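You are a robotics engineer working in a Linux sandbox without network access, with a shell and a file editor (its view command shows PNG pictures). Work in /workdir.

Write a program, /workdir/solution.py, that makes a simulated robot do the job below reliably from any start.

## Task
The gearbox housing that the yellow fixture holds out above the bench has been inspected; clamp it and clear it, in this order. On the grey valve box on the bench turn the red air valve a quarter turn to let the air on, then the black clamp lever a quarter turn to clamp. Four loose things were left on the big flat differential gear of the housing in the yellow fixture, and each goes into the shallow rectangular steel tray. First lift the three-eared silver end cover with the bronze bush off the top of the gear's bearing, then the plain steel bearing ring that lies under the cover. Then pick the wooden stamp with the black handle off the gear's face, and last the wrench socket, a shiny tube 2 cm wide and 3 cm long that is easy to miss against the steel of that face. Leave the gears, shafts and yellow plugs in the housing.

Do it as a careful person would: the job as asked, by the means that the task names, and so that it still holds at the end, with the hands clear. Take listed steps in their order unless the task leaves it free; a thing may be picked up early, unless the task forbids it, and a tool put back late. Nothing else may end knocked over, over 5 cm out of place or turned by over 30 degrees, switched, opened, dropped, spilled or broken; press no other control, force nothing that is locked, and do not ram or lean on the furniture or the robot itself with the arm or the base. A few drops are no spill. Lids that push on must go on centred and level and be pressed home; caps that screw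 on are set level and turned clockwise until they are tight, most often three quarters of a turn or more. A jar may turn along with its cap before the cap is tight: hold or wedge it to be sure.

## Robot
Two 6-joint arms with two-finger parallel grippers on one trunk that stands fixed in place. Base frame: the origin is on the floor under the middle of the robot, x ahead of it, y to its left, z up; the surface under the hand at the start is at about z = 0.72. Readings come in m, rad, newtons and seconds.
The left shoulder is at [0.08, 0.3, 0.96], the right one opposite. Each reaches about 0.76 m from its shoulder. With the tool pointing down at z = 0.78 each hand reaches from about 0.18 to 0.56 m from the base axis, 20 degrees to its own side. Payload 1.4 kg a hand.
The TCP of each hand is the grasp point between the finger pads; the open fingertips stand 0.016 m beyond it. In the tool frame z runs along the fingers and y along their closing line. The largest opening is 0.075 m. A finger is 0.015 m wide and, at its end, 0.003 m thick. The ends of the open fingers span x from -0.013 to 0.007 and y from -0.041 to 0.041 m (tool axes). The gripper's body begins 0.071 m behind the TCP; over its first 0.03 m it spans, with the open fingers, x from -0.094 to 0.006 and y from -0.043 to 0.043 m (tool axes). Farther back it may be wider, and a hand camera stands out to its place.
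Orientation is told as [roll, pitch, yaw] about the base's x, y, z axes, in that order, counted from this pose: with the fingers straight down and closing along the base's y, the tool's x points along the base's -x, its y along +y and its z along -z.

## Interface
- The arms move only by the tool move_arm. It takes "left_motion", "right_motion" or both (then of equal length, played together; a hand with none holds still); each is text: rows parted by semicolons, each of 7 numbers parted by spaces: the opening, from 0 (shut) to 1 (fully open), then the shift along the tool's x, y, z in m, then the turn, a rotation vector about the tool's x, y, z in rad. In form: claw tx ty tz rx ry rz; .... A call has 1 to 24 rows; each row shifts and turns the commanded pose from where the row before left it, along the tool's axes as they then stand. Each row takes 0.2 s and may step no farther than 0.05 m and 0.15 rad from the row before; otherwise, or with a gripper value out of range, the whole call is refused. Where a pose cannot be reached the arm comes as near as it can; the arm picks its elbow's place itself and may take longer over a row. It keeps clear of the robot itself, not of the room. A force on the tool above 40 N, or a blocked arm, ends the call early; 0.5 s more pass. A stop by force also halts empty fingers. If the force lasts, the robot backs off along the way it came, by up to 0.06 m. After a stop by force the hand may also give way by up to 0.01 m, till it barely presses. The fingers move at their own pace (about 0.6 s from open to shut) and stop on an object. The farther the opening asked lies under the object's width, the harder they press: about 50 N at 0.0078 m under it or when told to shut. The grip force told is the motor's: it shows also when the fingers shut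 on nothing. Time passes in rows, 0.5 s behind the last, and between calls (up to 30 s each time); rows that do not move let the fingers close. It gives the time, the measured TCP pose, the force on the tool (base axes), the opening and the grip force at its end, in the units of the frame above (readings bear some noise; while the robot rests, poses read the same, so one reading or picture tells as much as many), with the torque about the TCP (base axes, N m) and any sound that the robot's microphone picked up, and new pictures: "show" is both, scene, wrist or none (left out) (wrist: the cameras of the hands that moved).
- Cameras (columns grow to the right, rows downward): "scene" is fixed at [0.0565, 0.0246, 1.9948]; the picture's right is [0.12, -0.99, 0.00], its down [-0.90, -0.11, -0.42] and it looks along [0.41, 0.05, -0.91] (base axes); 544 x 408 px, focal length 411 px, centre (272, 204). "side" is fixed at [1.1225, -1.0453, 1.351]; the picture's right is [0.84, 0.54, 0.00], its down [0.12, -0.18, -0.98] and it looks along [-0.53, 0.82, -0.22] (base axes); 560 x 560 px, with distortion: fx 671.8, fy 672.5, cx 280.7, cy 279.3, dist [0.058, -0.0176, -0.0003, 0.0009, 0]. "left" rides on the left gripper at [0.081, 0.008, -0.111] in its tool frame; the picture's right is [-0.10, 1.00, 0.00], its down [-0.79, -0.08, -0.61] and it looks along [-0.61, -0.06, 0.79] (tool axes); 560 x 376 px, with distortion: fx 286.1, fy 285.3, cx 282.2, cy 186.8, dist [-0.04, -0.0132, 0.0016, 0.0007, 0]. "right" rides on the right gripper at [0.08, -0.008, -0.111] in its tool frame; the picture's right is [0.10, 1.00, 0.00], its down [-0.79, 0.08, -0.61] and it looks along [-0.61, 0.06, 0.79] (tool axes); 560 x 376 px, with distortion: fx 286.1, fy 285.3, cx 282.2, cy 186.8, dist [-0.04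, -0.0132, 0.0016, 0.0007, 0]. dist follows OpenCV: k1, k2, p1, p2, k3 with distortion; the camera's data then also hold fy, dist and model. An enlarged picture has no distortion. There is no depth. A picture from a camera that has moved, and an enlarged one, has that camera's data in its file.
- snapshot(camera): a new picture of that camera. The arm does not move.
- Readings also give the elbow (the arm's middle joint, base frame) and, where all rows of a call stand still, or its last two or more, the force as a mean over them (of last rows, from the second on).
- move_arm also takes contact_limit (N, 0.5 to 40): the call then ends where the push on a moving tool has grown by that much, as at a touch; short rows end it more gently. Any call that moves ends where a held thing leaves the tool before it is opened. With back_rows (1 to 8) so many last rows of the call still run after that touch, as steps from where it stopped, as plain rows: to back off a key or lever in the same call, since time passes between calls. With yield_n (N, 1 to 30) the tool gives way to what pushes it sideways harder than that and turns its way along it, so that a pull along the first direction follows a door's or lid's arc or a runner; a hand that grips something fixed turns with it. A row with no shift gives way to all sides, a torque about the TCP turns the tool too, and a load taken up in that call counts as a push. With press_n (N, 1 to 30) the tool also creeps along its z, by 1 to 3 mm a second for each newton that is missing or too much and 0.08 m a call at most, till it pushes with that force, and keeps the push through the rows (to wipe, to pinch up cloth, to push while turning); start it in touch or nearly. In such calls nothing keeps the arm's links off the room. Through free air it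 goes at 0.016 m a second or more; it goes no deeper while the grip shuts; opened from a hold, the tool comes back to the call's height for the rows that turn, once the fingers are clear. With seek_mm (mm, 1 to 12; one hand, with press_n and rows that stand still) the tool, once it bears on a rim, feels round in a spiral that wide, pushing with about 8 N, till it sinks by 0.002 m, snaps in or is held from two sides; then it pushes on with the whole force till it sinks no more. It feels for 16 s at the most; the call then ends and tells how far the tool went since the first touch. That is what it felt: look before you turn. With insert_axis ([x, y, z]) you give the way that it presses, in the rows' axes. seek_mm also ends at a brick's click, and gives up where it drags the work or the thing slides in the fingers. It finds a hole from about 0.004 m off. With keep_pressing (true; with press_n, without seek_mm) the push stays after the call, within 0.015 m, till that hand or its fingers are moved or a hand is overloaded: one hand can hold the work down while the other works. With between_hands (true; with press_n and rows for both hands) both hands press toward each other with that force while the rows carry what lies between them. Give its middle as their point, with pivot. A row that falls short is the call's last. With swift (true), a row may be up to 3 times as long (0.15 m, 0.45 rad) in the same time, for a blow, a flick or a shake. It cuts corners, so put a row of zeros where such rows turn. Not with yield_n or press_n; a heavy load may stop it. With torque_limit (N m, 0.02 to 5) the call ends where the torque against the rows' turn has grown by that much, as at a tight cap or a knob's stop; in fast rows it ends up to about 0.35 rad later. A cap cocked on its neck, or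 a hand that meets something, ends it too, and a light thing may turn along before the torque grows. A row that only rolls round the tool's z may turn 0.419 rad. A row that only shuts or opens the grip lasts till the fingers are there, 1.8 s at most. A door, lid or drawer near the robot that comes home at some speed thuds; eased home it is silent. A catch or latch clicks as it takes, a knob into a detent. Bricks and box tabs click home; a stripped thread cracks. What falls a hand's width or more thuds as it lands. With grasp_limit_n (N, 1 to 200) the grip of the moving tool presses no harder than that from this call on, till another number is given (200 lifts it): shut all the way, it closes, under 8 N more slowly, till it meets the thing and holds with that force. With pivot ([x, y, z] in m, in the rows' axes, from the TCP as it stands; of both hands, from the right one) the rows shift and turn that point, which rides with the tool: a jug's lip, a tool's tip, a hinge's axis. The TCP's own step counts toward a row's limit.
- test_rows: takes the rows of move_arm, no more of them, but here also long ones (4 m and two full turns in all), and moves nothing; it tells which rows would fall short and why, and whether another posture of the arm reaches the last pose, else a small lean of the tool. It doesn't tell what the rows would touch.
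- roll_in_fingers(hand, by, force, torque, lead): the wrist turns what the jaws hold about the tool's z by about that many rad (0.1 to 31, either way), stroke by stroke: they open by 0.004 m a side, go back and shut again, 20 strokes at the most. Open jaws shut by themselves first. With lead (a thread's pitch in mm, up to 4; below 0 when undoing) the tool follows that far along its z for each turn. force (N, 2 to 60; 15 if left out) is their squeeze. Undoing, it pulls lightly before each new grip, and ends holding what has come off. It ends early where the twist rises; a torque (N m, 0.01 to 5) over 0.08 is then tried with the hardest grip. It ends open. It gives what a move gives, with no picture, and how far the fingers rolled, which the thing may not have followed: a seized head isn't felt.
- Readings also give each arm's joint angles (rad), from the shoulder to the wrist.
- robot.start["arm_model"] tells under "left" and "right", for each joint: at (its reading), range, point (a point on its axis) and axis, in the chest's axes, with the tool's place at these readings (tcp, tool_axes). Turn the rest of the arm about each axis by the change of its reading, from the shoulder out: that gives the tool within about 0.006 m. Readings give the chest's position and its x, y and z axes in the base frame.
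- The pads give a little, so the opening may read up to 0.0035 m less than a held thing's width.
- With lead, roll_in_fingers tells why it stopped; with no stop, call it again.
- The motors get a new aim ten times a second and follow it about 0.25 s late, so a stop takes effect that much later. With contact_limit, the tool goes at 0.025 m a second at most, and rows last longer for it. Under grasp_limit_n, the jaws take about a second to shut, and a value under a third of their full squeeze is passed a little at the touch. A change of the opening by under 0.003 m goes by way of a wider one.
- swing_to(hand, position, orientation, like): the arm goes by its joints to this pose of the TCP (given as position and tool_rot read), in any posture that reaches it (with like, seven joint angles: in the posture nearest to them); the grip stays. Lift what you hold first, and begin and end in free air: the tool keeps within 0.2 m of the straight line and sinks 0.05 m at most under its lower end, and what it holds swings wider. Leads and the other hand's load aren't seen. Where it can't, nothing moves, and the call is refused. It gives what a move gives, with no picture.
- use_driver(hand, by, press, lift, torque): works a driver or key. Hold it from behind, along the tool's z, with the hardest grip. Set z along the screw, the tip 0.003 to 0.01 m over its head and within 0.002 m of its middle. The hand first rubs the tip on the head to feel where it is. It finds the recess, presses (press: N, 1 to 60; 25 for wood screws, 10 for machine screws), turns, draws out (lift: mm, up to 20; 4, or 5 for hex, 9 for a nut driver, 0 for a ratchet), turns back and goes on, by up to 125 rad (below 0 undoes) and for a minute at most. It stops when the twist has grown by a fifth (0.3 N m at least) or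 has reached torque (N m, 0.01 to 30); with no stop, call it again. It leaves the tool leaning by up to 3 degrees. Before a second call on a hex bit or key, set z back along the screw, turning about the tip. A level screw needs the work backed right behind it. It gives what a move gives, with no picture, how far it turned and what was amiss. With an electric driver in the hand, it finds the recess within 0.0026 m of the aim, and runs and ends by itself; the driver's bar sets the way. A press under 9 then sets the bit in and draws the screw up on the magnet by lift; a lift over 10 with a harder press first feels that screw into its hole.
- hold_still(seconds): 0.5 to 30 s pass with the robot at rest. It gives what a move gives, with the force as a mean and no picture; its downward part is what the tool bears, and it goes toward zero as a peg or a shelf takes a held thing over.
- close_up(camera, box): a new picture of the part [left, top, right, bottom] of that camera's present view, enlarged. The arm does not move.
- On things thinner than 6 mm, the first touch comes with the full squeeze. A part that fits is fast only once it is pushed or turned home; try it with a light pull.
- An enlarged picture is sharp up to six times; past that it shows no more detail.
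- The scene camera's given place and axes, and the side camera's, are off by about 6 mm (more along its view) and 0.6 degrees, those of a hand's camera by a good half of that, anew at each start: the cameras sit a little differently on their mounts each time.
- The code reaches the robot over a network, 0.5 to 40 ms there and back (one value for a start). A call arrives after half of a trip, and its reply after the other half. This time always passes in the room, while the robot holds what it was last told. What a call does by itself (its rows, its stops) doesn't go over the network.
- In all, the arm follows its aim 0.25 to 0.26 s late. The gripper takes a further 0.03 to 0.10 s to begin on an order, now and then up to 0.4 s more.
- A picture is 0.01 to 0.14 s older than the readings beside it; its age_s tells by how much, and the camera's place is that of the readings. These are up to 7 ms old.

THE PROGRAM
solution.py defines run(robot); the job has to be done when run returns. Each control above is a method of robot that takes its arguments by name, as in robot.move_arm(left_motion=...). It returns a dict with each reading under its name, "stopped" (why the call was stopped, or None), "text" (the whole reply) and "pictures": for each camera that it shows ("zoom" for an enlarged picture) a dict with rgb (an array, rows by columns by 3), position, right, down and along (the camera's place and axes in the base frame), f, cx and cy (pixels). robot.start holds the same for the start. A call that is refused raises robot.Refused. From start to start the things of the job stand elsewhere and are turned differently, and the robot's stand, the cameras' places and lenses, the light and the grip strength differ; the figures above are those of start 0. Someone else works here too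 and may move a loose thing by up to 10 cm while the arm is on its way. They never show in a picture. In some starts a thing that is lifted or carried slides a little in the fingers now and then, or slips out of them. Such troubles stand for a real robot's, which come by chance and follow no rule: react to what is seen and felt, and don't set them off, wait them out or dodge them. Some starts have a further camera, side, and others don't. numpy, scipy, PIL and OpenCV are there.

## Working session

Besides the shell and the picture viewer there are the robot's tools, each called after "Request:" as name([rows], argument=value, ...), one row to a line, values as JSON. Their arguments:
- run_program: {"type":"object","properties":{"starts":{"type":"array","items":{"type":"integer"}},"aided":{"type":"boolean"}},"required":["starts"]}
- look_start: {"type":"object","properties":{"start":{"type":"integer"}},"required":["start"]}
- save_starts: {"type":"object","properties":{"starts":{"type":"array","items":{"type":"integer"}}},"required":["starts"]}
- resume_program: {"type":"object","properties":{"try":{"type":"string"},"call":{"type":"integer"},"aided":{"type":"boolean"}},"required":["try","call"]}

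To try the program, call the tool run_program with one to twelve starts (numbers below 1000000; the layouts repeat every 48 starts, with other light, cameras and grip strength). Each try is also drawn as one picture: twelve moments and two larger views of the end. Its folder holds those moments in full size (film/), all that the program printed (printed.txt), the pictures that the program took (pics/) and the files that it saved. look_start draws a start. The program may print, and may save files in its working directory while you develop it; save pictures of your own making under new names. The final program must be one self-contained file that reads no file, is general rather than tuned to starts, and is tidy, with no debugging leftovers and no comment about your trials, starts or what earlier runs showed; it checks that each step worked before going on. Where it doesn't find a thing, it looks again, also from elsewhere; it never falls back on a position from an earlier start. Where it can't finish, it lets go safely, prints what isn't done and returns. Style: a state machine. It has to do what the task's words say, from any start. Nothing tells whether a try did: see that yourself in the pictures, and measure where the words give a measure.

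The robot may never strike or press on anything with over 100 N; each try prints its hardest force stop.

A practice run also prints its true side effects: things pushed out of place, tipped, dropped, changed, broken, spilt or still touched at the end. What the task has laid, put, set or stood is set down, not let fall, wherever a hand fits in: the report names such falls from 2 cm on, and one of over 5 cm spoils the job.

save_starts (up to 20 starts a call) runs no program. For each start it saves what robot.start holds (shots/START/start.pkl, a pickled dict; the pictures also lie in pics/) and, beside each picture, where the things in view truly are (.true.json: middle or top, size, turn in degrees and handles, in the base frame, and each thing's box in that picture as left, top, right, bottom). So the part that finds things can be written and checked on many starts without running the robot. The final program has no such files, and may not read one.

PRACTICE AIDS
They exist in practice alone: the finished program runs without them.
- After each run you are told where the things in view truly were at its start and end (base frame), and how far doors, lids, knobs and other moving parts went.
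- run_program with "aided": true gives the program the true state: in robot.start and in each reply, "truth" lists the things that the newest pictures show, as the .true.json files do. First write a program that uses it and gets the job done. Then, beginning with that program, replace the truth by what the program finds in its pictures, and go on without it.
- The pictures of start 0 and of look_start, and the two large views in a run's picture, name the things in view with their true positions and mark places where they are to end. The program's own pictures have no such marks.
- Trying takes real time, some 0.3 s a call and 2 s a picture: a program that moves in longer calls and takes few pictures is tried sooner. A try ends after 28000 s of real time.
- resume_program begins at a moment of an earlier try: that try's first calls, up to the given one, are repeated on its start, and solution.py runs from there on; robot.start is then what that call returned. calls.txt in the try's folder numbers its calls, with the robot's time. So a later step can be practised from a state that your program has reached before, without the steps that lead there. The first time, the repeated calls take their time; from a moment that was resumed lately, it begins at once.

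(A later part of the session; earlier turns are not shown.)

```bash
cd /workdir && cat src/40_arm.py; cat dev/debug.py
```

```text
# ---------------------------------------------------------------- the arms

MOST_ROWS = 24  # of one call


class Trouble(Exception):
    """A step did not work out."""


class Chain:
    """The joints of one arm, to tell beforehand which poses it reaches."""

    def __init__(self, start, side):
        model = start['arm_model'][side]
        chest, origin = np.array(start['chest axes'], float).T, np.array(start['chest position'], float)
        self.free = [k for k, (low, high) in enumerate(model['range']) if high > low]
        self.at = np.array(model['at'])[self.free]
        self.low, self.high = np.array(model['range'])[self.free].T + [[0.04], [-0.04]]
        self.high[3] = min(self.high[3], 1.25)  # bent farther, the gripper can meet the wrist
        self.points = np.array(model['point'])[self.free] @ chest.T + origin
        self.axes = np.array(model['axis'])[self.free] @ chest.T
        self.tool = Pose(chest @ model['tcp'] + origin, squared(chest @ np.array(model['tool_axes']).T))
        self.shoulder = self.points[1]

    def forward(self, angles):
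        """The tool's pose and its Jacobian."""
        turn, shift, points, axes = np.eye(3), np.zeros(3), [], []
        for point, axis, change in zip(self.points, self.axes, angles - self.at):
            points.append(turn @ point + shift)
            axes.append(turn @ axis)
            joint = rot(axis * change)
            turn, shift = turn @ joint, turn @ (point - joint @ point) + shift
        tool = Pose(turn @ self.tool.at + shift, turn @ self.tool.axes)
        return tool, np.vstack([np.cross(axes, tool.at - np.array(points)).T, np.transpose(axes)])

    def solve(self, pose, bend, slack=0.0):
        """The nearest joint readings with the elbow's at `bend` or more, and whether they give the pose."""
        angles, low, scale = self.at, np.r_[self.low[:2], bend, self.low[3:]], np.repeat([1, 0.2], 3)
        for _ in range(25):
            tool, jacobian = self.forward(angles + slack)
            miss = np.r_[pose.at - tool.at, cv2.Rodrigues(pose.axes @ tool.axes.T)[0].ravel()] * scale
            if np.linalg.norm(miss) < 5e-4:
                return angles, True
            jacobian *= scale[:, None]
            step = jacobian.T @ np.linalg.solve(jacobian @ jacobian.T + 1e-5 * np.eye(6), miss)
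            angles = np.clip(angles + step / max(1, np.abs(step).max() / 0.4), low, self.high)
        return angles, False


class Belief:
    """A Kalman filter for how a hand truly stands at one site.

    It holds how far each joint is off its reading, and how far the site is off where the scene camera puts it."""
    SPREAD = np.r_[np.radians([0.8, 0.8, 1.0, 4.0, 1.5, 1.2]), 0.007, 0.007, 0.005]
    DRIFT = np.r_[np.radians([0.07, 0.07, 0.1, 0.3, 0.25, 0.25]), 0.0005, 0.0005, 0.0005]

    def __init__(self):
        self.error, self.doubt, self.angles = np.zeros(9), np.diag(self.SPREAD ** 2), None

    def drift(self, angles):
        if self.angles is not None:
            self.doubt += np.diag(self.DRIFT ** 2) * (1 + 6 * np.linalg.norm(angles - self.angles))
        self.angles = angles

    def learn(self, jacobian, move, information):
        expected = jacobian @ self.doubt @ jacobian.T
        gain = self.doubt @ jacobian.T @ np.linalg.inv(expected)
        self.error += gain @ move
        self.doubt -= gain @ (expected - np.linalg.inv(np.linalg.inv(expected) + information)) @ gain.T


class Hand:
    """One arm. Its poses are true ones: the readings plus an error that the hand's camera measures."""

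    def __init__(self, robot, side):
        self.robot, self.side, self.reply = robot, side, robot.start
        self.outward = 1 if side == 'left' else -1
        self.chain = Chain(robot.start, side)
        self.command = self.reading()
        self.claw, self.laden, self.adrift = 1.0, False, False
        self.site, self.beliefs = None, collections.defaultdict(Belief)
        self.camera = View(robot.start['pictures'][side])
        self.mount = self.find_mount(self.camera)

    def find_mount(self, view):
        """Where the camera sits on the hand, from its picture of the open fingers."""
        view = view.placed(self.reading().inward(Pose(view.eye, view.axes)))
        fit = Fit(Sketch(view, [Thing(OPEN_FINGERS, np.zeros(3))]), view.eye, 0.013 * np.eye(6), 3000)
        return fit.undone(Pose(view.eye, view.axes)) if fit.edges > 0.35 else Pose(view.eye, view.axes)

    def reading(self):
        turn = Rotation.from_euler('xyz', self.reply[self.side + '_tool_rot']).as_matrix()
        return Pose(np.array(self.reply[self.side + '_position'], float), turn @ TOOL_DOWN)

    def angles(self):
        return np.array(self.reply[self.side + '_joint angles'])[self.chain.free]

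    def error_at(self, angles):
        """The tool's true pose at some joint readings, in the axes of the pose that is read there."""
        error = self.beliefs[self.site].error
        true = self.chain.forward(angles + error[:6])[0]
        return self.chain.forward(angles)[0].inward(Pose(true.at + error[6:], true.axes))

    def pose(self):
        return self.reading().outward(self.error_at(self.angles()))

    def solve(self, pose):
        error = self.beliefs[self.site].error
        return self.chain.solve(Pose(pose.at - error[6:], pose.axes), 0.49, error[:6])

    def as_read(self, pose):
        return pose.outward(self.error_at(self.solve(pose)[0]).inward(Pose(np.zeros(3), np.eye(3))))

    def width(self):
        return self.reply[self.side + '_grip_width']

    def lag(self):
        return np.linalg.norm(self.command.at - self.reading().at)

    def sag(self):
        return self.command.at[2] - self.reading().at[2]

    def reaches(self, *poses):
        return all(self.solve(pose)[1] for pose in poses)

    def within_reach(self, command):
        """A commanded pose, with the fingers as much flatter as keeps the elbow from straightening."""
        poses = [Pose(command.at, command.axes @ rot([0, -tilt, 0])) for tilt in np.arange(0, 0.35, 0.01)]
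        return next((pose for pose in poses if self.chain.solve(pose, 0.44)[1]), command)

    def heading_to(self, point):
        return bearing(point - self.chain.shoulder)

    def steepest(self, at, heading, dips):
        """The pose at a point with the first of the dips that the arm can take."""
        poses = [Pose(at, attitude(heading, dip)) for dip in dips]
        return next((pose for pose in poses if self.reaches(pose)), poses[-1])

    def send(self, rows, **options):
        """Play rows. Gives how many of them ran, since a row that is out of reach ends the call."""
        text = '; '.join(' '.join('%.5f' % value for value in (self.claw, *row)) for row in rows)
        self.reply = self.robot.move_arm(**{self.side + '_motion': text}, **options)
        stopped, short = self.reply['stopped'], re.search(r'out of reach.*?row (\d+)', self.reply['text'])
        for row in rows:
            self.command = self.command.outward(Pose(row[:3], rot(row[3:])))
        sagging = self.laden and self.lag() < 0.06
        if stopped or short:
            self.command, self.adrift = self.reading(), True
        if stopped and not (sagging and 'blocked' in stopped):
            raise Trouble('the %s arm %s' % (self.side, stopped))
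        return int(short[1]) if short else len(rows)

    def anchor(self):
        """Command the present pose outright, if a call that ended early has left the commanded one in doubt."""
        if self.adrift:
            self.command, self.adrift = self.reading(), False
            at, turn, angles = (self.reply[self.side + key] for key in ('_position', '_tool_rot', '_joint angles'))
            with contextlib.suppress(self.robot.Refused):
                self.reply = self.robot.swing_to(hand=self.side, position=at, orientation=turn, like=angles)

    def steps(self, goals, pace):
        """Poses on straight lines from the commanded one through the goals, gently at both ends of each call."""
        knots = [self.command, *goals]
        turns = [rotvec(a.axes.T @ b.axes) for a, b in zip(knots, goals)]
        run = np.cumsum([0] + [max(np.linalg.norm(b.at - a.at), np.linalg.norm(turn) / 3, 1e-6)
                               for a, b, turn in zip(knots, goals, turns)])
        count = math.ceil(run[-1] / pace * MOST_ROWS / (MOST_ROWS - 1)) + 1
        strides = np.where(np.arange(1, count + 1) % MOST_ROWS < 2, 1, 2)
        strides[-1] = 1
        places = np.interp(np.cumsum(strides) / strides.sum() * run[-1], run, np.arange(len(knots)))
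        return [Pose(knots[k].at + (place - k) * (knots[k + 1].at - knots[k].at),
                     knots[k].axes @ rot((place - k) * turns[k]))
                for place, k in zip(places, np.minimum(places.astype(int), len(turns) - 1))]

    def round_trunk(self, poses):
        """The steps of a way, led out ahead of the trunk and back again where the hand would meet it."""
        shifts = np.outer(np.arange(0, 0.13, 0.005), [1, 0, 0.5])
        needs = [np.argmax(self.clearance(at + shifts, axes, self.width(), [TRUNK]) > -0.002) for at, axes in poses]
        extra = max(needs) // 2
        poses, needs = [self.command] * extra + poses + poses[-1:] * extra, [0] * extra + needs + needs[-1:] * extra
        order = np.arange(len(poses))
        ramped = np.max(needs - 2 * np.abs(order - order[:, None]), axis=1)
        return [Pose(at + shift, axes) for (at, axes), shift in zip(poses, shifts[ramped])]

    def follow(self, goals, pace, lead=0.03, **options):
        """Go through the goals, leading the command by what the soft joints now trail it, up to lead (m)."""
        if not self.laden:
            self.anchor()
        reading = self.reading()
        lag = np.r_[self.command.at - reading.at, rotvec(self.command.axes @ reading.axes.T)]
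        lag *= min(1.0, lead / (np.linalg.norm(lag[:3]) + 1e-9))
        goals = [self.within_reach(Pose(at + lag[:3], rot(lag[3:]) @ axes)) for at, axes in map(self.as_read, goals)]
        poses = self.round_trunk(self.steps(goals, pace))
        for _ in range(8):
            rows = [before.inward(pose) for before, pose in zip([self.command, *poses], poses[:MOST_ROWS])]
            poses = poses[self.send([np.r_[row.at, rotvec(row.axes)] for row in rows], **options):]
            if not poses:
                return
            poses = self.steps(poses[1:] or poses, pace)
        raise Trouble('the way is beyond the reach of the %s arm' % self.side)

    def travel(self, *goals, **options):
        self.follow(goals, 0.02 if self.laden else 0.035, **options)

    def creep(self, *goals, **options):
        self.follow(goals, 0.008, **options)

    def aim(self, point):
        """Bring the TCP in line with a point by the wrist alone, whose joints stick the least."""
        for _ in range(4):
            angles = self.chain.solve(self.command, 0.3)[0]
            tool, jacobian = self.chain.forward(angles)
            turn = np.linalg.lstsq(jacobian[:3, 3:5], point - self.pose().at, rcond=None)[0]
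            size = np.linalg.norm(jacobian[:3, 3:5] @ turn)
            if size < 0.002:
                return
            angles = angles + np.r_[0, 0, 0, turn * min(1.0, 0.008 / size), 0]
            row = tool.inward(self.chain.forward(angles)[0])
            self.send([np.r_[row.at, rotvec(row.axes)], np.zeros(6)])

    def stroke(self, way):
        """Come down to a way and push along it until its end, a firm stop, or a lever that snaps free; then rise."""
        places = np.array([pose.at for pose in way])
        self.travel(way[0].moved(up=0.065))
        self.creep(way[0].moved(up=0.04))
        self.creep(way[0])
        for _ in range(30):
            gaps = np.linalg.norm((places - self.pose().at)[:, :2], axis=1)
            left = len(way) - 1 - gaps.argmin()
            if left == 0 or gaps.min() > 0.010 or self.lag() > (0.028 if left < 12 else 0.088):
                break
            self.creep(way[min(gaps.argmin() + 6, len(way) - 1)], lead=0.09)
        self.creep(self.pose(), lead=0.0)
        self.travel(self.pose().moved(up=0.06), lead=0.0)

    def open_to(self, width):
        self.claw = min(width / FULL_OPENING, 1.0)
        self.send(np.zeros((3, 6)), grasp_limit_n=200)

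    def share_in_view(self, pose, points):
        return self.camera.placed(pose.outward(self.mount)).shows(points, 20).mean()

    def look(self):
        self.reply = self.robot.hold_still(seconds=0.5)
        return self.blinded(View(self.robot.snapshot(camera=self.side)['pictures'][self.side]))

    def blinded(self, view):
        """The hand's view in its true place, less what the fingers and the gripper's body hide."""
        fingers = self.outline(self.width())[0][:8 * len(FINGER_SECTIONS)]
        view.blind = [view.placed(self.mount).pixels(points)
                      for points in (fingers[fingers[:, 1] > 0], fingers[fingers[:, 1] < 0], GRIPPER_BODY)]
        return view.placed(self.pose().outward(self.mount))

    def register(self, things, others=()):
        """Look at known things, which others may hide, and learn the hand's error from them. Gives the view."""
        view, belief = self.look(), self.beliefs[self.site]
        first = belief.angles is None
        belief.drift(self.angles())
        jacobian = np.c_[self.chain.forward(self.angles())[1], np.eye(6, 3)]
        spread = 2.5 * np.linalg.cholesky(jacobian @ belief.doubt @ jacobian.T)
        start = self.pose()

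        def search(*rough):
            pose = start
            for share, samples, border, most in (rough, (0.3, 1000, 4, 600)):
                sketch = Sketch(view.placed(pose.outward(self.mount)), things, others, border, most)
                fit = Fit(sketch, pose.at, share * spread, samples, 0.02 * share)
                pose = fit.undone(pose)
            return pose, fit

        found, fit = likeliest([search(share, 30000, -50, 200) for share in (0.8, 1, 1.3)] if first
                               else [search(1, 4000, -5, 200)])
        if fit.edges < (0.24 if first else 0.2):
            del self.beliefs[self.site]
            raise Trouble('the %s hand does not recognise what is before it' % self.side)
        move = np.r_[found.at - start.at, rotvec(found.axes @ start.axes.T)]
        belief.learn(jacobian, move, fit.sketch.information(found.at))
        return view.placed(self.pose().outward(self.mount))

    def bulk(self):
        """Balls (centre, radius) that hold the whole arm."""
        tool = self.pose()
        joints = [self.chain.shoulder, self.reply[self.side + '_elbow'], tool.point(WRIST), tool.backed(0.04).at]
        balls = [(centre, 0.085) for a, b in zip(joints, joints[1:]) for centre in np.linspace(a, b, 8)]
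        return [*balls, (tool.point(self.mount.at), 0.05)]

    def outline(self, opening):
        """Balls (centres in the tool's axes, radii) that stand for the fingers, the body and the camera."""
        balls = [(x, side * (opening * 500 + y), z, 1.5)
                 for z, upper, thick in FINGER_SECTIONS for side in (1, -1)
                 for x, y in ((5, 1.5), (5, thick - 1.5), (upper / 2, thick - 1.5), (upper + 1.5, 1.5))]
        balls += [(x, y, z, 6) for x in (0, -45, -88) for y in (-50, -25, 0, 25, 50) for z in (-72, -100)]
        balls += [(-40, 0, z, 40) for z in (-140, -180, -220)]
        balls += [(x, 9 * self.outward, z, radius)
                  for x, z, radius in ((20, -121, 8), (38, -121, 8), (56, -121, 8), (88, -121, 10), (82, -115, 13))]
        balls += [(x, y * self.outward, z, 2) for x, z in ((100, -123), (89, -109), (86, -134)) for y in (1, 9, 17)]
        balls = np.array(balls) / 1000.0
        return balls[:, :3], balls[:, 3]

    def clearance(self, at, axes, opening, obstacles):
        """The least gap between the hand and the obstacles, for one tool position or many."""
        centres, radii = self.outline(opening)
        points = np.asarray(at)[..., None, :] + centres @ axes.T
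        return np.min([(thing.distance(points) - radii).min(-1) for thing in obstacles], axis=0)


# ================================================================ development logging
import time as _time, traceback as _tb
np.set_printoptions(suppress=True, linewidth=220, precision=1)
_S = {'n': 0, 'truth': {}, 't0': _time.time(), 'job': None, 'sim': 0}
_NAMES = {id(COVER): 'bearing end cover', id(RING): 'bearing outer ring', id(STAMP): 'inspection stamp', id(SOCKET): 'socket', id(TRAY): 'steel drip tray'}

def _log(*a):
    with open('log.txt', 'a') as f: print('[%5.1f]' % _S['sim'], *a, file=f)
    if a[0] in ('  SOUND',) or a[0].startswith('END'): print('[%5.1f]' % _S['sim'], *[str(x)[:150] for x in a])

def _save(view, things, tag, others=()):
    _S['n'] += 1
    s = 2 if view.size[0] == 560 else 1.5
    im = cv2.resize(view.rgb, None, fx=s, fy=s, interpolation=cv2.INTER_CUBIC)
    for u, v in np.rint((view.pixels(Sketch(view, things, others, 0, 3000).pairs[:, 0]) + .5) * s - .5).astype(int):
        im[v, max(u - 1, 0):u + 1] = (255, 0, 0)
    if view.size[0] == 560: im = im[::-1, ::-1].copy()
    cv2.putText(im, '%d %s' % (_S['n'], tag), (6, im.shape[0] - 8), 0, 0.7, (255, 255, 0), 2)
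    cv2.imwrite('d%03d.jpg' % _S['n'], im[..., ::-1])
    return _S['n']

_fit = Fit.__init__
def _f(self, *a, **k):
    _fit(self, *a, **k); _S['fit'] = self
_lk = likeliest
def likeliest(finds):
    out = _lk(list(finds)); _S['fit'] = out[1]; return out
Fit.__init__ = _f

def dip_of(a): return angles_of(a)[1] if abs(a[2, 1]) < 0.8 else -np.degrees(np.arcsin(a[2, 2]))
def _tilt(t): return np.degrees(np.arccos(np.clip(t.axes[2, 2], -1, 1)))
_seek = seek
def seek(view, things, *a, **k):
    out, fit = _seek(view, things, *a, **k)
    if _S.get('quiet'): return out, fit
    name = _NAMES.get(id(things[0].shape), 'other%d' % len(things[0].shape))
    n = [_save(v, out, name) for v in [view] if (v.size[0] == 560 and name != 'steel drip tray') or v.f > 600]
    _log('  seek', name, n, 'at', out[0].at * 1000, 'yaw %.0f' % out[0].yaw, 'moved', (out[0].at - things[0].at) * 1000, 'e %.2f t %.2f' % (fit.edges, fit.tint))
    return out, fit
_rec = recognise
def recognise(view, part, spot, reach, others):
    _S['quiet'] = 1; t, e = _rec(view, part, spot, reach, others); _S['quiet'] = 0
    if t is None: return t, e
    _log('  recognise', _NAMES[id(part.shape)], _save(view, [t], 'recognise %.2f' % e), 'spot', spot * 1000, 'foot', t.footprint()[0] * 1000, 'tilt %.0f e %.2f' % (_tilt(t), e))
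    return t, e
_lr = Cell.leaning_ring
def _lrr(self, view):
    _S['quiet'] = 1; t, e = _lr(self, view); _S['quiet'] = 0
    _log('  leaning', _save(view, [t], 'leaning %.2f' % e), t.at * 1000, 'e %.2f' % e); return t, e
Cell.leaning_ring = _lrr
_chg = Cell.changes
def _c(self, part):
    out = list(_chg(self, part)); _S['n'] += 1; im = self.scene.rgb.copy(); im[np.isnan(self.bare_detail() - self.backdrop)] //= 2; im = cv2.resize(im, None, fx=1.5, fy=1.5)
    for k, p in enumerate(out): cv2.putText(im, str(k), tuple(int(x) for x in self.scene.pixels(p) * 1.5), 0, 0.5, (255, 0, 0), 1)
    cv2.imwrite('d%03d.jpg' % _S['n'], im[..., ::-1]); _log('  changes', _S['n'], len(out)); return out
Cell.changes = _c

import pickle as _pk
_look = Hand.look
def _l(self):
    v = _look(self); _S['look'] = v; return v
Hand.look = _l
_odd = odd_spot
def odd_spot(*a):
    out = _odd(*a); _log('  odd_spot', out[0] * 1000, '%.2f' % out[1]); return out
_reg = Hand.register
def _err(h):
    p, r = h.pose(), h.reading()
    return (p.at - r.at) * 1000, np.degrees(rotvec(r.axes.T @ p.axes))
def _r(self, things, *a, **k):
    prior = copy.deepcopy(self.beliefs[self.site]); view = None
    try:
        view = _reg(self, things, *a, **k)
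    finally:
        f = _S['fit']; v = f.sketch.view; v = v.placed(f.undone(Pose(v.eye, v.axes)))
        n = _save(v, things, 'reg %s %.2f' % (self.site, f.edges))
        now = _err(self); post = self.beliefs[self.site]; self.beliefs[self.site] = prior; old = _err(self); self.beliefs[self.site] = post
        _log('  register', self.site, n, 'e %.2f' % f.edges, 'off', now[0], now[1], 'change', now[0] - old[0], now[1] - old[1], 'q', np.degrees(post.error[:6]), post.error[6:] * 1000)
        names = {id(globals()[k]): k for k in ('COVER', 'RING', 'STAMP', 'SOCKET', 'TRAY', 'VALVE_BOX')}
        _pk.dump(dict(n=n, site=self.site, side=self.side, jpg=cv2.imencode('.png', v.rgb)[1], f=v.f, centre=v.centre, eye=v.eye, axes=v.axes, mount=tuple(self.mount), laden=bool(self.laden),
                      reply={k: x for k, x in self.reply.items() if k.startswith(self.side)}, e=f.edges, truth=_S.get('raw'),
                      things=[(names.get(id(t.shape), 'gear' if len(t.shape) > 9 else t.shape[0].tint), t.at, t.yaw) for t in things]), open('look%03d.pkl' % n, 'wb'))
    return view
Hand.register = _r

_follow = Hand.follow
def _s(self, goals, pace, *a, **k):
    _follow(self, goals, pace, *a, **k)
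    _log('  move', goals[-1].at * 1000, 'dip %.0f' % dip_of(goals[-1].axes), 'miss', (goals[-1].at - self.pose().at) * 1000, 'lag', (self.command.at - self.reading().at) * 1000, 'w %.1f' % (self.width() * 1000), 'elbow', self.reply[self.side + '_joint angles'][3])
Hand.follow = _s

_aim = Hand.aim
def _a(self, point):
    t, b = _S['sim'], point - self.pose().at; _aim(self, point)
    _log('  aim', point * 1000, 'from', b * 1000, 'to', (point - self.pose().at) * 1000, 'dip %.1f' % dip_of(self.pose().axes), 'F', self.force())
Hand.aim = _a
Hand.force = lambda self: np.array(self.reply[self.side + '_contact_force'])

_send = Hand.send
def _se(self, rows, **k):
    try: return _send(self, rows, **k)
    finally:
        _S['sim'] = self.reply['time_s']; _S.setdefault('trace', []).append(0)
        if 'heard:' in self.reply['text']: _log('  heard', re.search('heard:.*', self.reply['text'])[0])
        if self.reply['stopped']: _log('  STOP', self.reply['stopped'])
        if 'out of reach' in self.reply['text']: _log('  STOP', re.search('out of reach.*', self.reply['text'])[0][40:])
        _r = self.reading()
        with open('moves.txt', 'a') as f: print('[%5.1f]' % _S['sim'], self.side, len(rows), 'cmd', self.command.at * 1000, 'read-cmd', (_r.at - self.command.at) * 1000, np.degrees(rotvec(_r.axes @ self.command.axes.T)), 'F', self.force(), 'T', self.reply[self.side + '_torque'], 'w %.1f' % (self.width() * 1000), np.round(self.reply[self.side + '_joint angles'], 2).tolist(), repr([l for l in self.reply['text'].split('\n') if not l.startswith(('left_', 'right_', 'chest', 'time_s', 'left joints', 'right joints'))]), file=f)
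        if not np.any(rows): _log('  jaws', self.claw, self.width(), 'F', self.force())
Hand.send = _se

class _Robot:
    def __init__(self, r): self._r = r
    def __getattr__(self, k):
        f = getattr(self._r, k)
        if k not in ('snapshot', 'close_up'): return f
        def g(**kw):
            out = f(**kw)
            _S['raw'] = out.get('truth')
            for t in out.get('truth') or []:
                if t['name'] in list(_NAMES.values()) + ['red air valve', 'black clamp lever']:
                    c = np.array(t['centre']); old = _S['truth'].get(t['name'])
                    if old is None or np.linalg.norm(c - old) > 0.0015:
                        _log('    TRUTH', t['name'], c * 1000, t.get('yaw'), 'tilt', t.get('tilt'), t.get('foot_top_z')); _S['truth'][t['name']] = c
            return out
        return g

def _grip(self, out):
    p = out.pose; cl = lambda th: 1000 * self.hand.clearance(p.at, p.axes, out.opening, th)
    _log('  plan_grip', out.part.name, 'slide', out.slide or round(out.pull, 4), p.at * 1000, 'heading %.0f dip %.0f merit %.1f' % (bearing(p.axes[:, 2]), dip_of(p.axes), out.merit * 1000), 'room %.1f gap %.1f' % (cl([self.cell.fixed(GEAR)] + self.cell.things_on('gear', out.part)), cl([self.cell.fixed(BULGES)])), 'q', np.round(self.hand.solve(p)[0], 2).tolist())

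def _wrap(cls, name):
    f = getattr(cls, name)
    def g(self, *a, **k):
        if name == 'close_in': _grip(self.ways, self.grip)
        if cls is Job: _log('STATE', name, getattr(self.cell.next_part(), 'name', ''), 'real %.0f' % (_time.time() - _S['t0']))
        try: out = f(self, *a, **k)
        except Trouble as e:
            _log('TROUBLE', e); raise
        if name == 'plan_place':
            p = out[0]; obs = [Thing(TRAY_WALLS, a[1].at, a[1].yaw), self.cell.box, TRUNK] + self.cell.things_on('tray')
            _log('  ' + name, p.at * 1000, np.array(angles_of(p.axes)), 'gap %.1f' % (1000 * self.hand.clearance(p.at, p.axes, a[0].opening, obs)), 'local', a[1].local(out[1].footprint()[0]) * 1000)
        if name == 'plan_pinch':
            _log('  ' + name, out.pose.at * 1000, np.array(angles_of(out.pose.axes)), 'local', a[0].thing.local(out.pose.point(PAD)) * 1000, 'opening %.0f merit %.1f' % (out.opening * 1000, out.merit * 1000))
        if name == 'plan_grip': _grip(self, out)
        return out
    g.__name__ = name
    setattr(cls, name, g)
_STATES = 'survey look_again view_levers turn_lever leave_levers view_bench meet_tray view_gear choose_grip draw_nearer approach close_in slide_aside lift carry lay_down check_laid withdraw recover search view_astray pinch give_up'.split()
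for _n in _STATES: _wrap(Job, _n)
for _n in ('plan_grip', 'plan_pinch', 'plan_place'): _wrap(Ways, _n)

_carry = Job.carry
def _cr(self):
    out = _carry(self)
    if self.grip.part is self.cell.socket and not _S.get('bare'):
        _S['bare'] = 1; _log('  BARE', '%.2f' % _odd(self.cell.close_up(self.cell.gear.at, 0.13), self.cell.gear, [])[1])
    return out
_cr.__name__ = 'carry'; Job.carry = _cr

_run = run
def run(robot):
    try: _run(_Robot(robot))
    except Trouble: pass
    except Exception: print(_tb.format_exc()[-500:]); _log(_tb.format_exc())
    _log('END real %.0f' % (_time.time() - _S['t0']))
```

```bash
cd /workdir && cat src/10_geometry.py src/20_shapes.py src/30_vision.py
```

```text
"""Turns the air valve and the clamp lever, then clears four loose parts off the gear into the steel tray.

Things are found by fitting outlines of their shapes to the pictures. The joints are too soft to trust their readings,
so each hand measures its own error by looking at the things that it is about to work on."""
import collections
import contextlib
import copy
import math
import re
from dataclasses import dataclass, field
from itertools import islice, product
from typing import NamedTuple

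import cv2
import numpy as np
from scipy.spatial.transform import Rotation

UP = np.array([0.0, 0.0, 1.0])
TOOL_DOWN = np.diag([-1.0, 1.0, -1.0])
WRIST = np.array([-0.045, 0.0, -0.24])  # in the tool's axes
KNUCKLE = np.array([-0.09, 0.0, -0.17])  # the wrist's motor, which stands out ahead of steep fingers


# ---------------------------------------------------------------- geometry

def rot(vector):
    return cv2.Rodrigues(np.asarray(vector, float))[0]


def rotvec(matrix):
    return Rotation.from_matrix(matrix).as_rotvec()


def level(angle):
    """The level unit vector at a heading in degrees."""
    return np.array([math.cos(math.radians(angle)), math.sin(math.radians(angle)), 0.0])


def bearing(vector):
    return math.degrees(math.atan2(vector[1], vector[0]))


def wrap(angle):
    return (angle + 180.0) % 360.0 - 180.0


def spin(angle):
    return rot(UP * math.radians(angle))


def attitude(heading, dip, roll=0.0):
    """Tool axes with the fingers along a heading, dipping below the horizon, and the jaws rolled from level."""
    return Rotation.from_euler('ZXY', [heading, roll, dip - 90.0], degrees=True).as_matrix() @ TOOL_DOWN


def angles_of(axes):
    """The heading, dip and roll of tool axes."""
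    heading, roll, pitch = Rotation.from_matrix(axes @ TOOL_DOWN).as_euler('ZXY', degrees=True)
    return heading, pitch + 90.0, roll


def squared(axes):
    """The rotation nearest to rounded axes."""
    u, _, vt = np.linalg.svd(axes)
    return u @ vt


class Pose(NamedTuple):
    at: np.ndarray
    axes: np.ndarray

    def point(self, local):
        return self.at + self.axes @ local

    def outward(self, local):
        return Pose(self.point(local.at), self.axes @ local.axes)

    def inward(self, other):
        return Pose((other.at - self.at) @ self.axes, self.axes.T @ other.axes)

    def heading(self):
        """Where the fingers point, or the hand faces if they point down."""
        return bearing(self.axes[:, 2] + self.axes[:, 0] * self.axes[2, 2])

    def moved(self, back=0.0, up=0.0):
        """Drawn back level, and raised."""
        return Pose(self.at - level(self.heading()) * back + UP * up, self.axes)

    def backed(self, distance):
        """Drawn back along the fingers."""
        return Pose(self.at - self.axes[:, 2] * distance, self.axes)

    def tipped(self, angle):
        """With the fingers turned up about the wrist."""
        turn = rot([0.0, -math.radians(angle), 0.0])
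        return self.outward(Pose(WRIST - turn @ WRIST, turn))

    def swung(self, centre, angle):
        return Pose(centre + spin(angle) @ (self.at - centre), spin(angle) @ self.axes)


def sample_line(line, spacing):
    """Evenly spaced points of a polyline, each with a second point a little farther on."""
    run = np.r_[0, np.cumsum(np.linalg.norm(np.diff(line, axis=0), axis=1))]
    count = max(1, round(run[-1] / spacing))
    steps = (np.arange(count)[:, None] + 0.5) * run[-1] / count + [0.0, 3e-4]
    return np.stack([np.interp(steps, run, line[:, k]) for k in range(3)], -1)


class Solid:
    """An upright prism or cone, in millimetres: a rectangle grown by a radius that may taper from foot to top.

    `seen` names the edges that show in pictures: foot, top, sides."""

    def __init__(self, z, radius=0.0, half=(0, 0), at=(0, 0), seen='fts', tint=None, filled=True, turn=0,
                 arc=(0, 360), bore=0.0):
        self.z, self.radius, self.bore, self.half, self.at = (np.broadcast_to(pair, 2) / 1000.0
                                                              for pair in (z, radius, bore, half, at))
        self.seen, self.tint, self.filled, self.axes = seen, tint, filled, spin(turn)[:2, :2]
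        self.middle = np.r_[self.at, self.z.mean()]
        angles = np.radians(np.linspace(*arc, 73) + 0.01)
        rays = np.stack([np.cos(angles), np.sin(angles)], 1)
        self.loops = [np.c_[(np.sign(rays) * self.half + size * rays) @ self.axes.T + self.at, np.full(73, height)]
                      for sizes in (self.radius, self.bore)[:1 + self.bore.any()]
                      for size, height in zip(sizes, self.z)]

    def edges(self, eye, spacing):
        foot, top = self.loops[:2]
        shown = [line for line, key in zip(self.loops, 'ftft') if key in self.seen]
        if 's' in self.seen:
            sight, middle = foot + top - 2 * eye, self.middle - eye
            spread = sight @ np.cross(middle, UP) / (sight @ middle)
            shown += [np.array([foot[i], top[i]]) for i in (spread.argmin(), spread.argmax())]
        return np.concatenate([sample_line(line, spacing) for line in shown])

    def distance(self, points):
        flat = np.abs((points[..., :2] - self.at) @ self.axes) - self.half
        x, y, z = flat[..., 0], flat[..., 1], points[..., 2]
        out = np.hypot(np.maximum(x, 0), np.maximum(y, 0)) + np.minimum(np.maximum(x, y), 0)
        across = out - np.interp(z, self.z, self.radius)
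        if self.bore.any():
            across = np.maximum(across, np.interp(z, self.z, self.bore) - out)
        along = np.maximum(self.z[0] - z, z - self.z[1])
        return np.where(along > 0, np.hypot(np.maximum(across, 0), along), np.maximum(across, along))


class Wire:
    """An edge through given points, in millimetres."""
    seen, tint, filled, middle = True, None, False, np.zeros(3)

    def __init__(self, points):
        self.points = np.array(points) / 1000.0

    def edges(self, eye, spacing):
        return sample_line(self.points, spacing)


class Thing:
    """A shape in some place: `at` is the origin of its solids, `turn` a heading in degrees or the shape's axes."""

    def __init__(self, shape, at, turn=0.0):
        self.shape, self.at = shape, np.array(at, float)
        self.axes = turn if np.ndim(turn) else spin(turn)
        self.yaw, self.upright = bearing(self.axes[:, 0]), self.axes[2, 2] > 0.99

    def world(self, local):
        return self.at + np.asarray(local, float) @ self.axes.T

    def local(self, points):
        return (points - self.at) @ self.axes

    def hull(self):
        return self.world(np.concatenate([line for solid in self.shape for line in solid.loops]))

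    def footprint(self):
        """The middle of the circle that it stands in, at the height of its lowest point, and that circle's radius."""
        hull = self.hull()
        middle, radius = cv2.minEnclosingCircle(np.float32(hull[:, :2] * 1000))
        return np.r_[np.divide(middle, 1000), hull[:, 2].min()], radius / 1000

    def plinth(self, height):
        """A disc over its footprint, so many millimetres high."""
        at, size = self.footprint()
        return Thing([Solid((-20, height), 1000 * size)], at)

    def shifted(self, shift):
        return Thing(self.shape, self.at + shift, self.axes)

    def swung(self, centre, angle):
        return Thing(self.shape, *Pose(self.at, self.axes).swung(centre, angle))

    def distance(self, points):
        local = self.local(points)
        return np.min([s.distance(local) for s in self.shape if s.filled] + [np.ones(local.shape[:-1])], axis=0)

    def hides(self, points, eye):
        sight = (eye - points) / np.linalg.norm(eye - points, axis=1, keepdims=True)
        rays = self.local(points[:, None] + sight[:, None] * np.geomspace(0.002, 0.13, 20)[:, None])
        hidden = np.zeros(len(points), bool)
        for solid in self.shape:
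            if solid.filled:
                near = np.abs(rays[..., 2] - solid.middle[2]) < np.ptp(solid.z) / 2
                hidden[np.nonzero(near)[0][solid.distance(rays[near]) < -0.0003]] = True
        return hidden

    def sketch(self, view, pixels):
        """Pairs of neighbouring points on the edges, with the tint and a spot inside the solid that each is on.

        Tints count only while the thing stands upright."""
        spacing = pixels * np.linalg.norm(self.at - view.eye) / view.f
        parts = [(solid, solid.edges(self.local(view.eye), spacing)) for solid in self.shape if solid.seen]
        return (self.world(np.concatenate([pairs for _, pairs in parts])),
                np.array([solid.tint if self.upright else None for solid, pairs in parts for _ in pairs]),
                self.world(np.concatenate([0.6 * pairs[:, 0] + 0.4 * solid.middle for solid, pairs in parts])))


# ---------------------------------------------------------------- shapes, in millimetres

def mark(z, radius=0.0, half=(0, 0), at=(0, 0), **more):
    """An outline that shows in pictures and takes no room."""
    return Solid(z, radius, half, at, seen='t', filled=False, **more)


BENCH_Z = 0.72
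FACE_Z = 1.161
HIGH_UP = 1.1  # what is higher than this is on the housing
BOX_HEIGHT = 0.055
SEAT = 0.040

GEAR = [Solid((-30, 0), 92, seen='t'), mark(0, 82), Solid((-1, 9), (65, 62), seen='t'), mark(9, 55),
        Solid((17, 20), 35.5, seen='fs'), Solid((20, 36), (35.5, 31), seen='ts'), Solid((9, 40), 27, seen='s')]
BOLTS = [(78, 106), (4, 115), (-46, 105), (-93, 68), (-113, -32), (-92, -74), (-41, -122), (3, -158)]
HOUSING = ([Solid((-200, -2), 111, seen=''), Solid((-20, -2), 15, (12, 0), (-117, 9), seen='', turn=-4),
            mark(-2, 104, arc=(90, 215)), mark(-2, 7, at=(-130, 9)), mark(-2, 15, at=(-129, 9), arc=(85, 265)),
            Solid((-200, -2), 1, (110, 45), (10, -120), seen='', turn=-42),
            Solid((-30, 30), 31, at=(55, -114), seen=''), Solid((30, 100), 10, at=(55, -114), seen=''),
            Solid((-30, 26), 31, at=(131, 12), seen='')]
           + [mark(-2, 4.5, at=bolt) for bolt in BOLTS]
           + [mark(-2, 9.5, at=bolt, arc=bearing(bolt) + np.array([-80, 80])) for bolt in BOLTS]
           + [Solid((-30, -2), 3, at=bolt, seen='') for bolt in BOLTS])
BULGES = ([solid for solid in HOUSING if solid.filled]
          + [Solid((-200, -2), radius, at=at, seen='')
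             for radius, at in (*zip((11, 11, 10, 11, 16, 13, 16, 16), BOLTS), (113, (0, 0)), (42, (-73, 33)),
                                (15, (-130, 9)), (15, (-117, 8)))])
RING = [Solid((0, 16), 34.3, bore=(31, 25.7))]
EARS = {angle: 40 * level(angle)[:2] for angle in (0, 120, 240)}
COVER = ([Solid((0, 8.5), 35, bore=15), Solid((8.5, 19), 27, bore=15), Solid((19, 31), 14.7, bore=11.7, tint='tan')]
         + [Solid((0, 8.5), 9, at=at, seen='ft', arc=(angle - 110, angle + 110)) for angle, at in EARS.items()]
         + [mark(z, 4.8, at=at) for at in EARS.values() for z in (0, 8.5)])
STAMP = [Solid((0, 3.5), 0, (24, 12), seen='f'), Solid((3.5, 18), 1, (24, 12), tint='tan'),
         Solid((18, 41), (7, 6.2), seen='s'), Solid((41, 54), (6.2, 12.3), seen='s'),
         Solid((54, 60), (12.3, 13), seen='s'), Solid((60, 68), (13, 8.3), seen='ts')]
SOCKET = [Solid((0, 28), 9.5)]
TRAY = [Solid((0, 25), 12, (73, 93), filled=False, seen='t'), mark(2, 6, (73, 93))]
TRAY_GLEAM = [mark(25, 9.5, (73, 93)), mark(2, 4.7, (73, 93))]  # its lines that stand out from above
VALVE_BOX = [Solid((-55, 0), 3, (66, 121), (25, -90)), mark(0, 0, (7.5, 40), (-31.5, -20)),
             mark(0, 0, (7.5, 45), (-31.5, -150)), Solid((-41, -11), 0, (0, 75), (-45.5, -90), filled=False)]


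def lever(tint):
    return [Solid((0, 22), 10.5, seen='fs', tint=tint), Solid((14, 32), 2, (33.5, 3.5), (26, 0), tint=tint)]


FINGER_EDGES = [[(4.4, 41.2, 16.3), (4.4, 45, -8.7), (4.4, 61, -46.7)], [(4.4, 37.3, 13.3), (4.4, 42, -54.5)],
                [(1.4, 38.5, 17.3), (-1.6, 38, 16.5), (-7.6, 38, 14.3), (-19.6, 38.5, 2.3), (-32.8, 39, -12.7),
                 (-48, 40.4, -29)], [(4.4, 45, -61.2), (4.4, 60, -60.9)]]
OPEN_FINGERS = [Wire(np.array(edge) * [1, side, 1]) for edge in FINGER_EDGES for side in (1, -1)]
FINGER_SECTIONS = [(15, -8, 3.5), (8, -14, 4.5), (0, -21, 6), (-9, -29, 7.5), (-20, -39, 12), (-32, -50, 17),
                   (-46, -62, 23.5), (-60, -70, 23.5)]  # place along the finger, upper edge, thickness
GRIPPER_BODY = np.array(list(product((0.006, -0.094), (-0.045, 0.045), (-0.068, -0.1))))
FULL_OPENING = 0.075
EMPTY = 0.0015  # the most that the jaws read when they are shut on nothing
FINGERTIP = np.array([0.0065, 0.0, 0.016])  # its lower corner
PAD = np.array([-0.002, 0.0, 0.006])
BLACK_PIVOT = np.array([0.0, -0.125, 0.0])
TRAY_WALLS = [Solid((0, 25), 1, half, at, seen='') for side in (1, -1)
              for half, at in (((2, 104), (82 * side, 0)), ((84, 2), (0, 102 * side)))]
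BENCH = [Solid((-470, -441), 0, (215, 450), (-170, -275), seen='')]  # its front part, from the gear's face
BLUE_TRAY = ([Solid((-441, -423), 1, (3, 170), (-114, -59), seen='')]
             + [Solid((-441, -415), 27, at=(-67, y), seen='') for y in (61, -19, -99, -179)])
TRUNK = Thing([Solid((820, 905), 10, (125, 420), (50, 0), seen='')]
              + [Solid((905, 1010), 60, at=(70, 300 * side), seen='') for side in (1, -1)], np.zeros(3))


# ---------------------------------------------------------------- pictures and model fitting

class View:
    """A picture without distortion, and the pinhole camera that took it."""

    def __init__(self, picture):
        self.eye = np.array(picture['position'], float)
        self.axes = squared(np.stack([picture[k] for k in ('right', 'down', 'along')], 1))
        self.f = float(picture['f'])
        self.centre = np.array([picture['cx'], picture['cy']]) - 0.5
        self.rgb = np.ascontiguousarray(picture['rgb'])
        self.size = np.array(self.rgb.shape[1::-1])
        if picture.get('dist') is not None:
            ideal = np.array([[self.f, 0, self.centre[0]], [0, self.f, self.centre[1]], [0, 0, 1]])
            real = ideal.copy()
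            real[1, 1] = picture.get('fy', self.f)
            maps = cv2.initUndistortRectifyMap(real, np.array(picture['dist'], float), None, ideal,
                                               tuple(self.size), cv2.CV_32FC1)
            self.rgb = cv2.remap(self.rgb, *maps, cv2.INTER_CUBIC, borderMode=cv2.BORDER_REPLICATE)
        self.tone = np.log(self.rgb.astype(np.float32) + 15)
        self.tone -= np.median(self.tone - self.tone.mean(2, keepdims=True), axis=(0, 1)) + np.median(self.tone)
        self.maps, self.blind = {}, []  # the latter: outlines in the picture of what is in the camera's way

    def placed(self, pose):
        view = copy.copy(self)
        view.eye, view.axes = pose
        return view

    def pixels(self, points):
        local = (points - self.eye) @ self.axes
        return self.centre + self.f * local[..., :2] / np.maximum(local[..., 2:], 1e-3)

    def on_plane(self, pixels, z):
        rays = np.concatenate([(pixels - self.centre) / self.f, np.ones_like(pixels[..., :1])], -1) @ self.axes.T
        return self.eye + rays * (z - self.eye[2]) / rays[..., 2:]

    def shows(self, points, border=2):
        pixels = self.pixels(points)
        return ((pixels > border) & (pixels < self.size - 1 - border)).all(-1)

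    def unblocked(self, points):
        mask = np.zeros(self.size[::-1], np.uint8)
        for outline in self.blind:
            cv2.fillConvexPoly(mask, cv2.convexHull(np.int32(outline)), 1)
        columns, rows = np.int32(np.clip(self.pixels(points), 0, self.size - 1)).T
        return cv2.dilate(mask, np.ones((9, 9)))[rows, columns] == 0

    def covered(self, balls):
        """The pixels that show balls, each given by its centre and radius."""
        mask = np.zeros(self.size[::-1], np.uint8)
        for centre, radius in balls:
            size = self.f * radius / max((centre - self.eye) @ self.axes[:, 2], radius)
            cv2.circle(mask, [int(value) for value in self.pixels(centre)], int(size), 1, -1)
        return mask > 0

    def detail(self):
        """The picture without its shading."""
        return cv2.GaussianBlur(self.tone, (0, 0), 0.8) - cv2.GaussianBlur(self.tone, (0, 0), 2.5)

    def edge_map(self, blur):
        """Edge strength, evened out over the picture, as a vector at twice the edge's angle."""
        if blur not in self.maps:
            tone = cv2.GaussianBlur(self.tone, (0, 0), 1.0)
            du, dv = cv2.Sobel(tone, -1, 1, 0) / 8, cv2.Sobel(tone, -1, 0, 1) / 8
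            power = (du * du + dv * dv).mean(2)
            scale = cv2.GaussianBlur(power, (0, 0), 2.5) + 0.5 * power + 0.012 ** 2
            vectors = np.dstack([(dv * dv - du * du).mean(2) / scale, (-2 * du * dv).mean(2) / scale])
            self.maps[blur] = cv2.GaussianBlur(vectors, (0, 0), blur) if blur else vectors
        return self.maps[blur]

    def tint_map(self, tint):
        """From 0 to 1: how much each pixel has that colour."""
        if tint not in self.maps:
            red, green, blue = cv2.split(cv2.GaussianBlur(self.tone, (0, 0), 0.7))
            self.maps[tint] = {
                'tan': np.exp(-((red - green - 0.19) / 0.12) ** 2 - ((green - blue - 0.42) / 0.24) ** 2),
                'red': np.clip((red - green - np.abs(green - blue) - 0.15) / 0.3, 0, 1),
                'black': np.clip((-np.maximum(red, blue) - 0.15) / 0.5, 0, 1)}[tint]
        return self.maps[tint]


class Sketch:
    """What a view would show of some things, to be scored for many trial moves of them at once."""

    def __init__(self, view, things, others=(), border=4, most=600):
        pairs, tints, spots = map(np.concatenate, zip(*(thing.sketch(view, 2.5) for thing in things)))
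        free = view.shows(pairs[:, 0], border) & view.unblocked(pairs[:, 0])
        for thing in (*things, *others):
            free[free] = ~thing.hides(pairs[free, 0], view.eye)
        _, apart = np.unique(view.pixels(pairs[free, 0]) // 3 @ [1, 10000], return_index=True)
        kept = np.nonzero(free)[0][np.sort(apart)][::len(apart) // most + 1]
        self.view, self.pairs = view, pairs[kept]
        self.spots = {tint: spots[kept][tints[kept] == tint] for tint in sorted(set(tints[kept]) - {None})}

    def scores(self, turns, shifts, blur=0):
        """Edge and tint scores when the things' points p go to turn @ p + shift."""
        view = self.view
        matrices = np.float32(view.axes.T @ turns)
        offsets = np.float32((shifts - view.eye) @ view.axes)[..., None]

        def project(points):
            local = matrices @ np.float32(points.T) + offsets
            scale = np.float32(view.f) / np.maximum(local[:, 2], 1e-3)
            return local[:, 0] * scale + np.float32(view.centre[0]), local[:, 1] * scale + np.float32(view.centre[1])

        if not len(self.pairs):
            return np.zeros((2, len(turns)))
        (u, v), (du, dv) = project(self.pairs[:, 0]), project(self.pairs[:, 1])
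        du, dv = du - u, dv - v
        seen = cv2.remap(view.edge_map(blur), u, v, cv2.INTER_LINEAR)
        edges = (seen[..., 0] * (du * du - dv * dv) + seen[..., 1] * 2 * du * dv) / (du * du + dv * dv + 1e-9)
        tints = [cv2.remap(view.tint_map(tint), *project(spots), cv2.INTER_LINEAR).mean(1)
                 for tint, spots in self.spots.items()]
        return np.array([edges.mean(1), np.mean(tints, axis=0) if tints else np.zeros(len(turns))])

    def information(self, pivot):
        """How firmly the edges pin down a shift and a turn about the pivot: an inverse covariance."""
        points = self.pairs[:, 0]
        pixels = self.view.pixels(points)
        across = (self.view.pixels(self.pairs[:, 1]) - pixels)[:, ::-1] * [1, -1]
        across /= np.linalg.norm(across, axis=1, keepdims=True) + 1e-9
        moves = [*np.eye(3), *(np.cross(axis, points - pivot) for axis in np.eye(3))]
        slopes = np.array([((self.view.pixels(points + 1e-5 * move) - pixels) * across).sum(1) for move in moves]) * 1e5
        return 5 * slopes @ slopes.T / len(points)


class Fit:
    """The rigid move of sketched things that their view bears out best, found by differential evolution.

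    The move is a shift (m) and a turn (rad) about the pivot; the columns of `spread` span the likely moves."""

    def __init__(self, sketch, pivot, spread, samples=2000, pull=0.02, allowed=None):
        self.sketch, self.pivot, self.spread = sketch, np.array(pivot, float), np.array(spread, float)
        self.pull, self.allowed, self.free = pull, allowed, self.spread.any(axis=0)
        random = np.random.default_rng(0)
        pool, size = random.uniform(-1, 1, (samples, 6)), 120 if samples > 1000 else 50
        if allowed:
            pool = pool[allowed(self.pivot + pool @ self.spread[:3].T) | (np.arange(samples) < size)]
        merits = np.concatenate([self.merits(part, 2.5) for part in np.array_split(pool, samples // 500 + 1)])
        pool = pool[np.argsort(-merits)[:size]]
        for blur, rounds, leaders in ((2.5, 12, size // 2), (1.2, 12, size // 4), (0, 22, size // 10)):
            merits = self.merits(pool, blur)
            for _ in range(rounds):
                leader = pool[random.choice(np.argsort(-merits)[:leaders], size)]
                stride = random.uniform(0.2, 0.9, (size, 1))
                near = np.argsort(np.linalg.norm((leader[:, None] - pool) * self.free, axis=2), axis=1)
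                a, b = pool[near[np.arange(size), random.integers(0, size // 4, (2, size))]]
                trials = leader + stride * (a - b) + random.normal(0, 0.004 * (blur + 0.3), (size, 6))
                trials = np.clip(trials, -1.5, 1.5)
                gains = self.merits(trials, blur)
                better = gains > merits
                pool[better], merits[better] = trials[better], gains[better]
        best = pool[merits.argmax()][None]
        (self.turn,), (self.shift,) = self.moves(best)
        self.edges, self.tint = sketch.scores(*self.moves(best))[:, 0]

    def moves(self, trials):
        turns = Rotation.from_rotvec(trials @ self.spread[3:].T).as_matrix()
        return turns, self.pivot - turns @ self.pivot + trials @ self.spread[:3].T

    def merits(self, trials, blur):
        edges, tints = self.sketch.scores(*self.moves(trials), blur)
        merits = edges + (0.05 + 0.1 * blur) * tints - self.pull * trials ** 2 @ self.free
        if self.allowed:
            merits -= ~self.allowed(self.pivot + trials @ self.spread[:3].T)
        return merits

    def carried(self, thing):
        return Thing(thing.shape, self.turn @ thing.at + self.shift, self.turn @ thing.axes)

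    def undone(self, pose):
        """A camera's or hand's pose, moved the other way, so that the things may stay where they are."""
        return Pose(self.shift, self.turn).inward(pose)


def seek(view, things, reach, swing=0.0, others=(), samples=2000, allowed=None, rise=0.0, tilt=0.0):
    """The things, moved together to fit a view, and the fit.

    They slide by up to reach and rise (m), and turn by up to swing and tilt (degrees)."""
    spread = np.r_[np.broadcast_to(reach, 2), rise, np.radians([tilt, tilt, swing])]
    for border, most in ((-999, 150), (4, 600)):
        fit = Fit(Sketch(view, things, others, border, most), things[0].at, np.diag(spread), samples, 0.005, allowed)
        things = [fit.carried(thing) for thing in things]
        spread, samples = np.minimum(spread, np.repeat([0.004, 0.08], 3)), 500
    return things, fit


def likeliest(finds):
    """Of pairs of something and its fit, the one that the picture bears out best."""
    return max(finds, key=lambda find: find[1].edges)


def recognise(view, part, spot, reach, others):
    """How a part lies near a spot on a surface, beside other things, and how well that fits the view.

    It is tried on its rests, and then as leaning on something."""
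    steps = np.arange(-reach, reach + 0.001, 0.003)
    shifts = np.array([(x, y, 0) for x, y in product(steps, steps) if math.hypot(x, y) < reach + 0.005])
    shifts = shifts[np.min([other.distance(spot + shifts + UP * 0.015) for other in others], axis=0) > 0.005]
    if not len(shifts):
        return None, 0.0
    turns, found = np.broadcast_to(np.eye(3), (len(shifts), 3, 3)), []
    for (tilt, twist), play in [(rest, 2) for rest in part.rests] + [(lean, 18) for lean in part.leans]:
        if play > 2 and max(score for _, score in found) > 0.6:
            break
        guesses = []
        for heading in range(0, 360, 15):
            thing = Thing(part.shape, spot, spin(heading) @ rot([0, math.radians(tilt), 0]) @ spin(twist))
            thing = thing.shifted(spot - thing.footprint()[0])
            merits = Sketch(view, [thing], most=150).scores(turns, shifts, 3.0)[0]
            guesses.append((merits.max(), thing.shifted(shifts[merits.argmax()])))
        for _, thing in sorted(guesses, key=lambda guess: -guess[0])[:2]:
            (thing,), fit = seek(view, [thing], 0.005, 10, samples=1000, tilt=play)
            found.append((thing, fit.edges - 0.005 * play))
    return max(found, key=lambda pair: pair[1])


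def patches(mask):
    """The middles of the patches in a mask, the largest first."""
    _, _, stats, middles = cv2.connectedComponentsWithStats(np.uint8(mask))
    areas = stats[1:, cv2.CC_STAT_AREA]
    return [middles[1 + k] for k in np.argsort(-areas) if areas[k] >= 8]


def odd_spot(view, gear, others):
    """Where a small upright thing breaks the circles of the gear's turned face, and how clearly."""
    radii = np.arange(0.057, 0.0895, 0.001)
    face = (gear.at + np.array([level(angle) for angle in np.arange(0, 360, 0.75)])[:, None] * radii[:, None]
            + UP * np.interp(radii, [0.062, 0.065], [0.0095, 0.0005])[:, None])
    tone = cv2.remap(cv2.GaussianBlur(view.tone, (0, 0), 0.8), np.float32(view.pixels(face)), None, cv2.INTER_LINEAR)
    steps = np.abs(2 * tone - np.roll(tone, 2, 0) - np.roll(tone, -2, 0)).mean(2)
    steps = np.clip(steps / np.maximum(np.median(steps, axis=0), np.median(steps) + 1e-4) - 2, 0, 4)
    face = face.reshape(-1, 3)
    hidden = np.any([thing.hides(face, view.eye) for thing in (gear, *others)], axis=0)
    steps[cv2.dilate(np.uint8(hidden).reshape(steps.shape), np.ones((9, 7))) > 0] = 0
    slopes, grid = (view.eye - face) / (view.eye - face)[:, 2:], np.arange(-0.1005, 0.101, 0.001)
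    votes = [np.histogram2d(*(face - gear.at + slopes * (z - face[:, 2:])).T[:2], grid, weights=steps.ravel())[0]
             for z in gear.at[2] + np.linspace(0.004, 0.024, 5)]
    votes = cv2.GaussianBlur(np.mean(votes, axis=0), (0, 0), 9)
    return gear.at + np.r_[grid[list(np.unravel_index(votes.argmax(), votes.shape))] + 0.0005, 0], votes.max()
```

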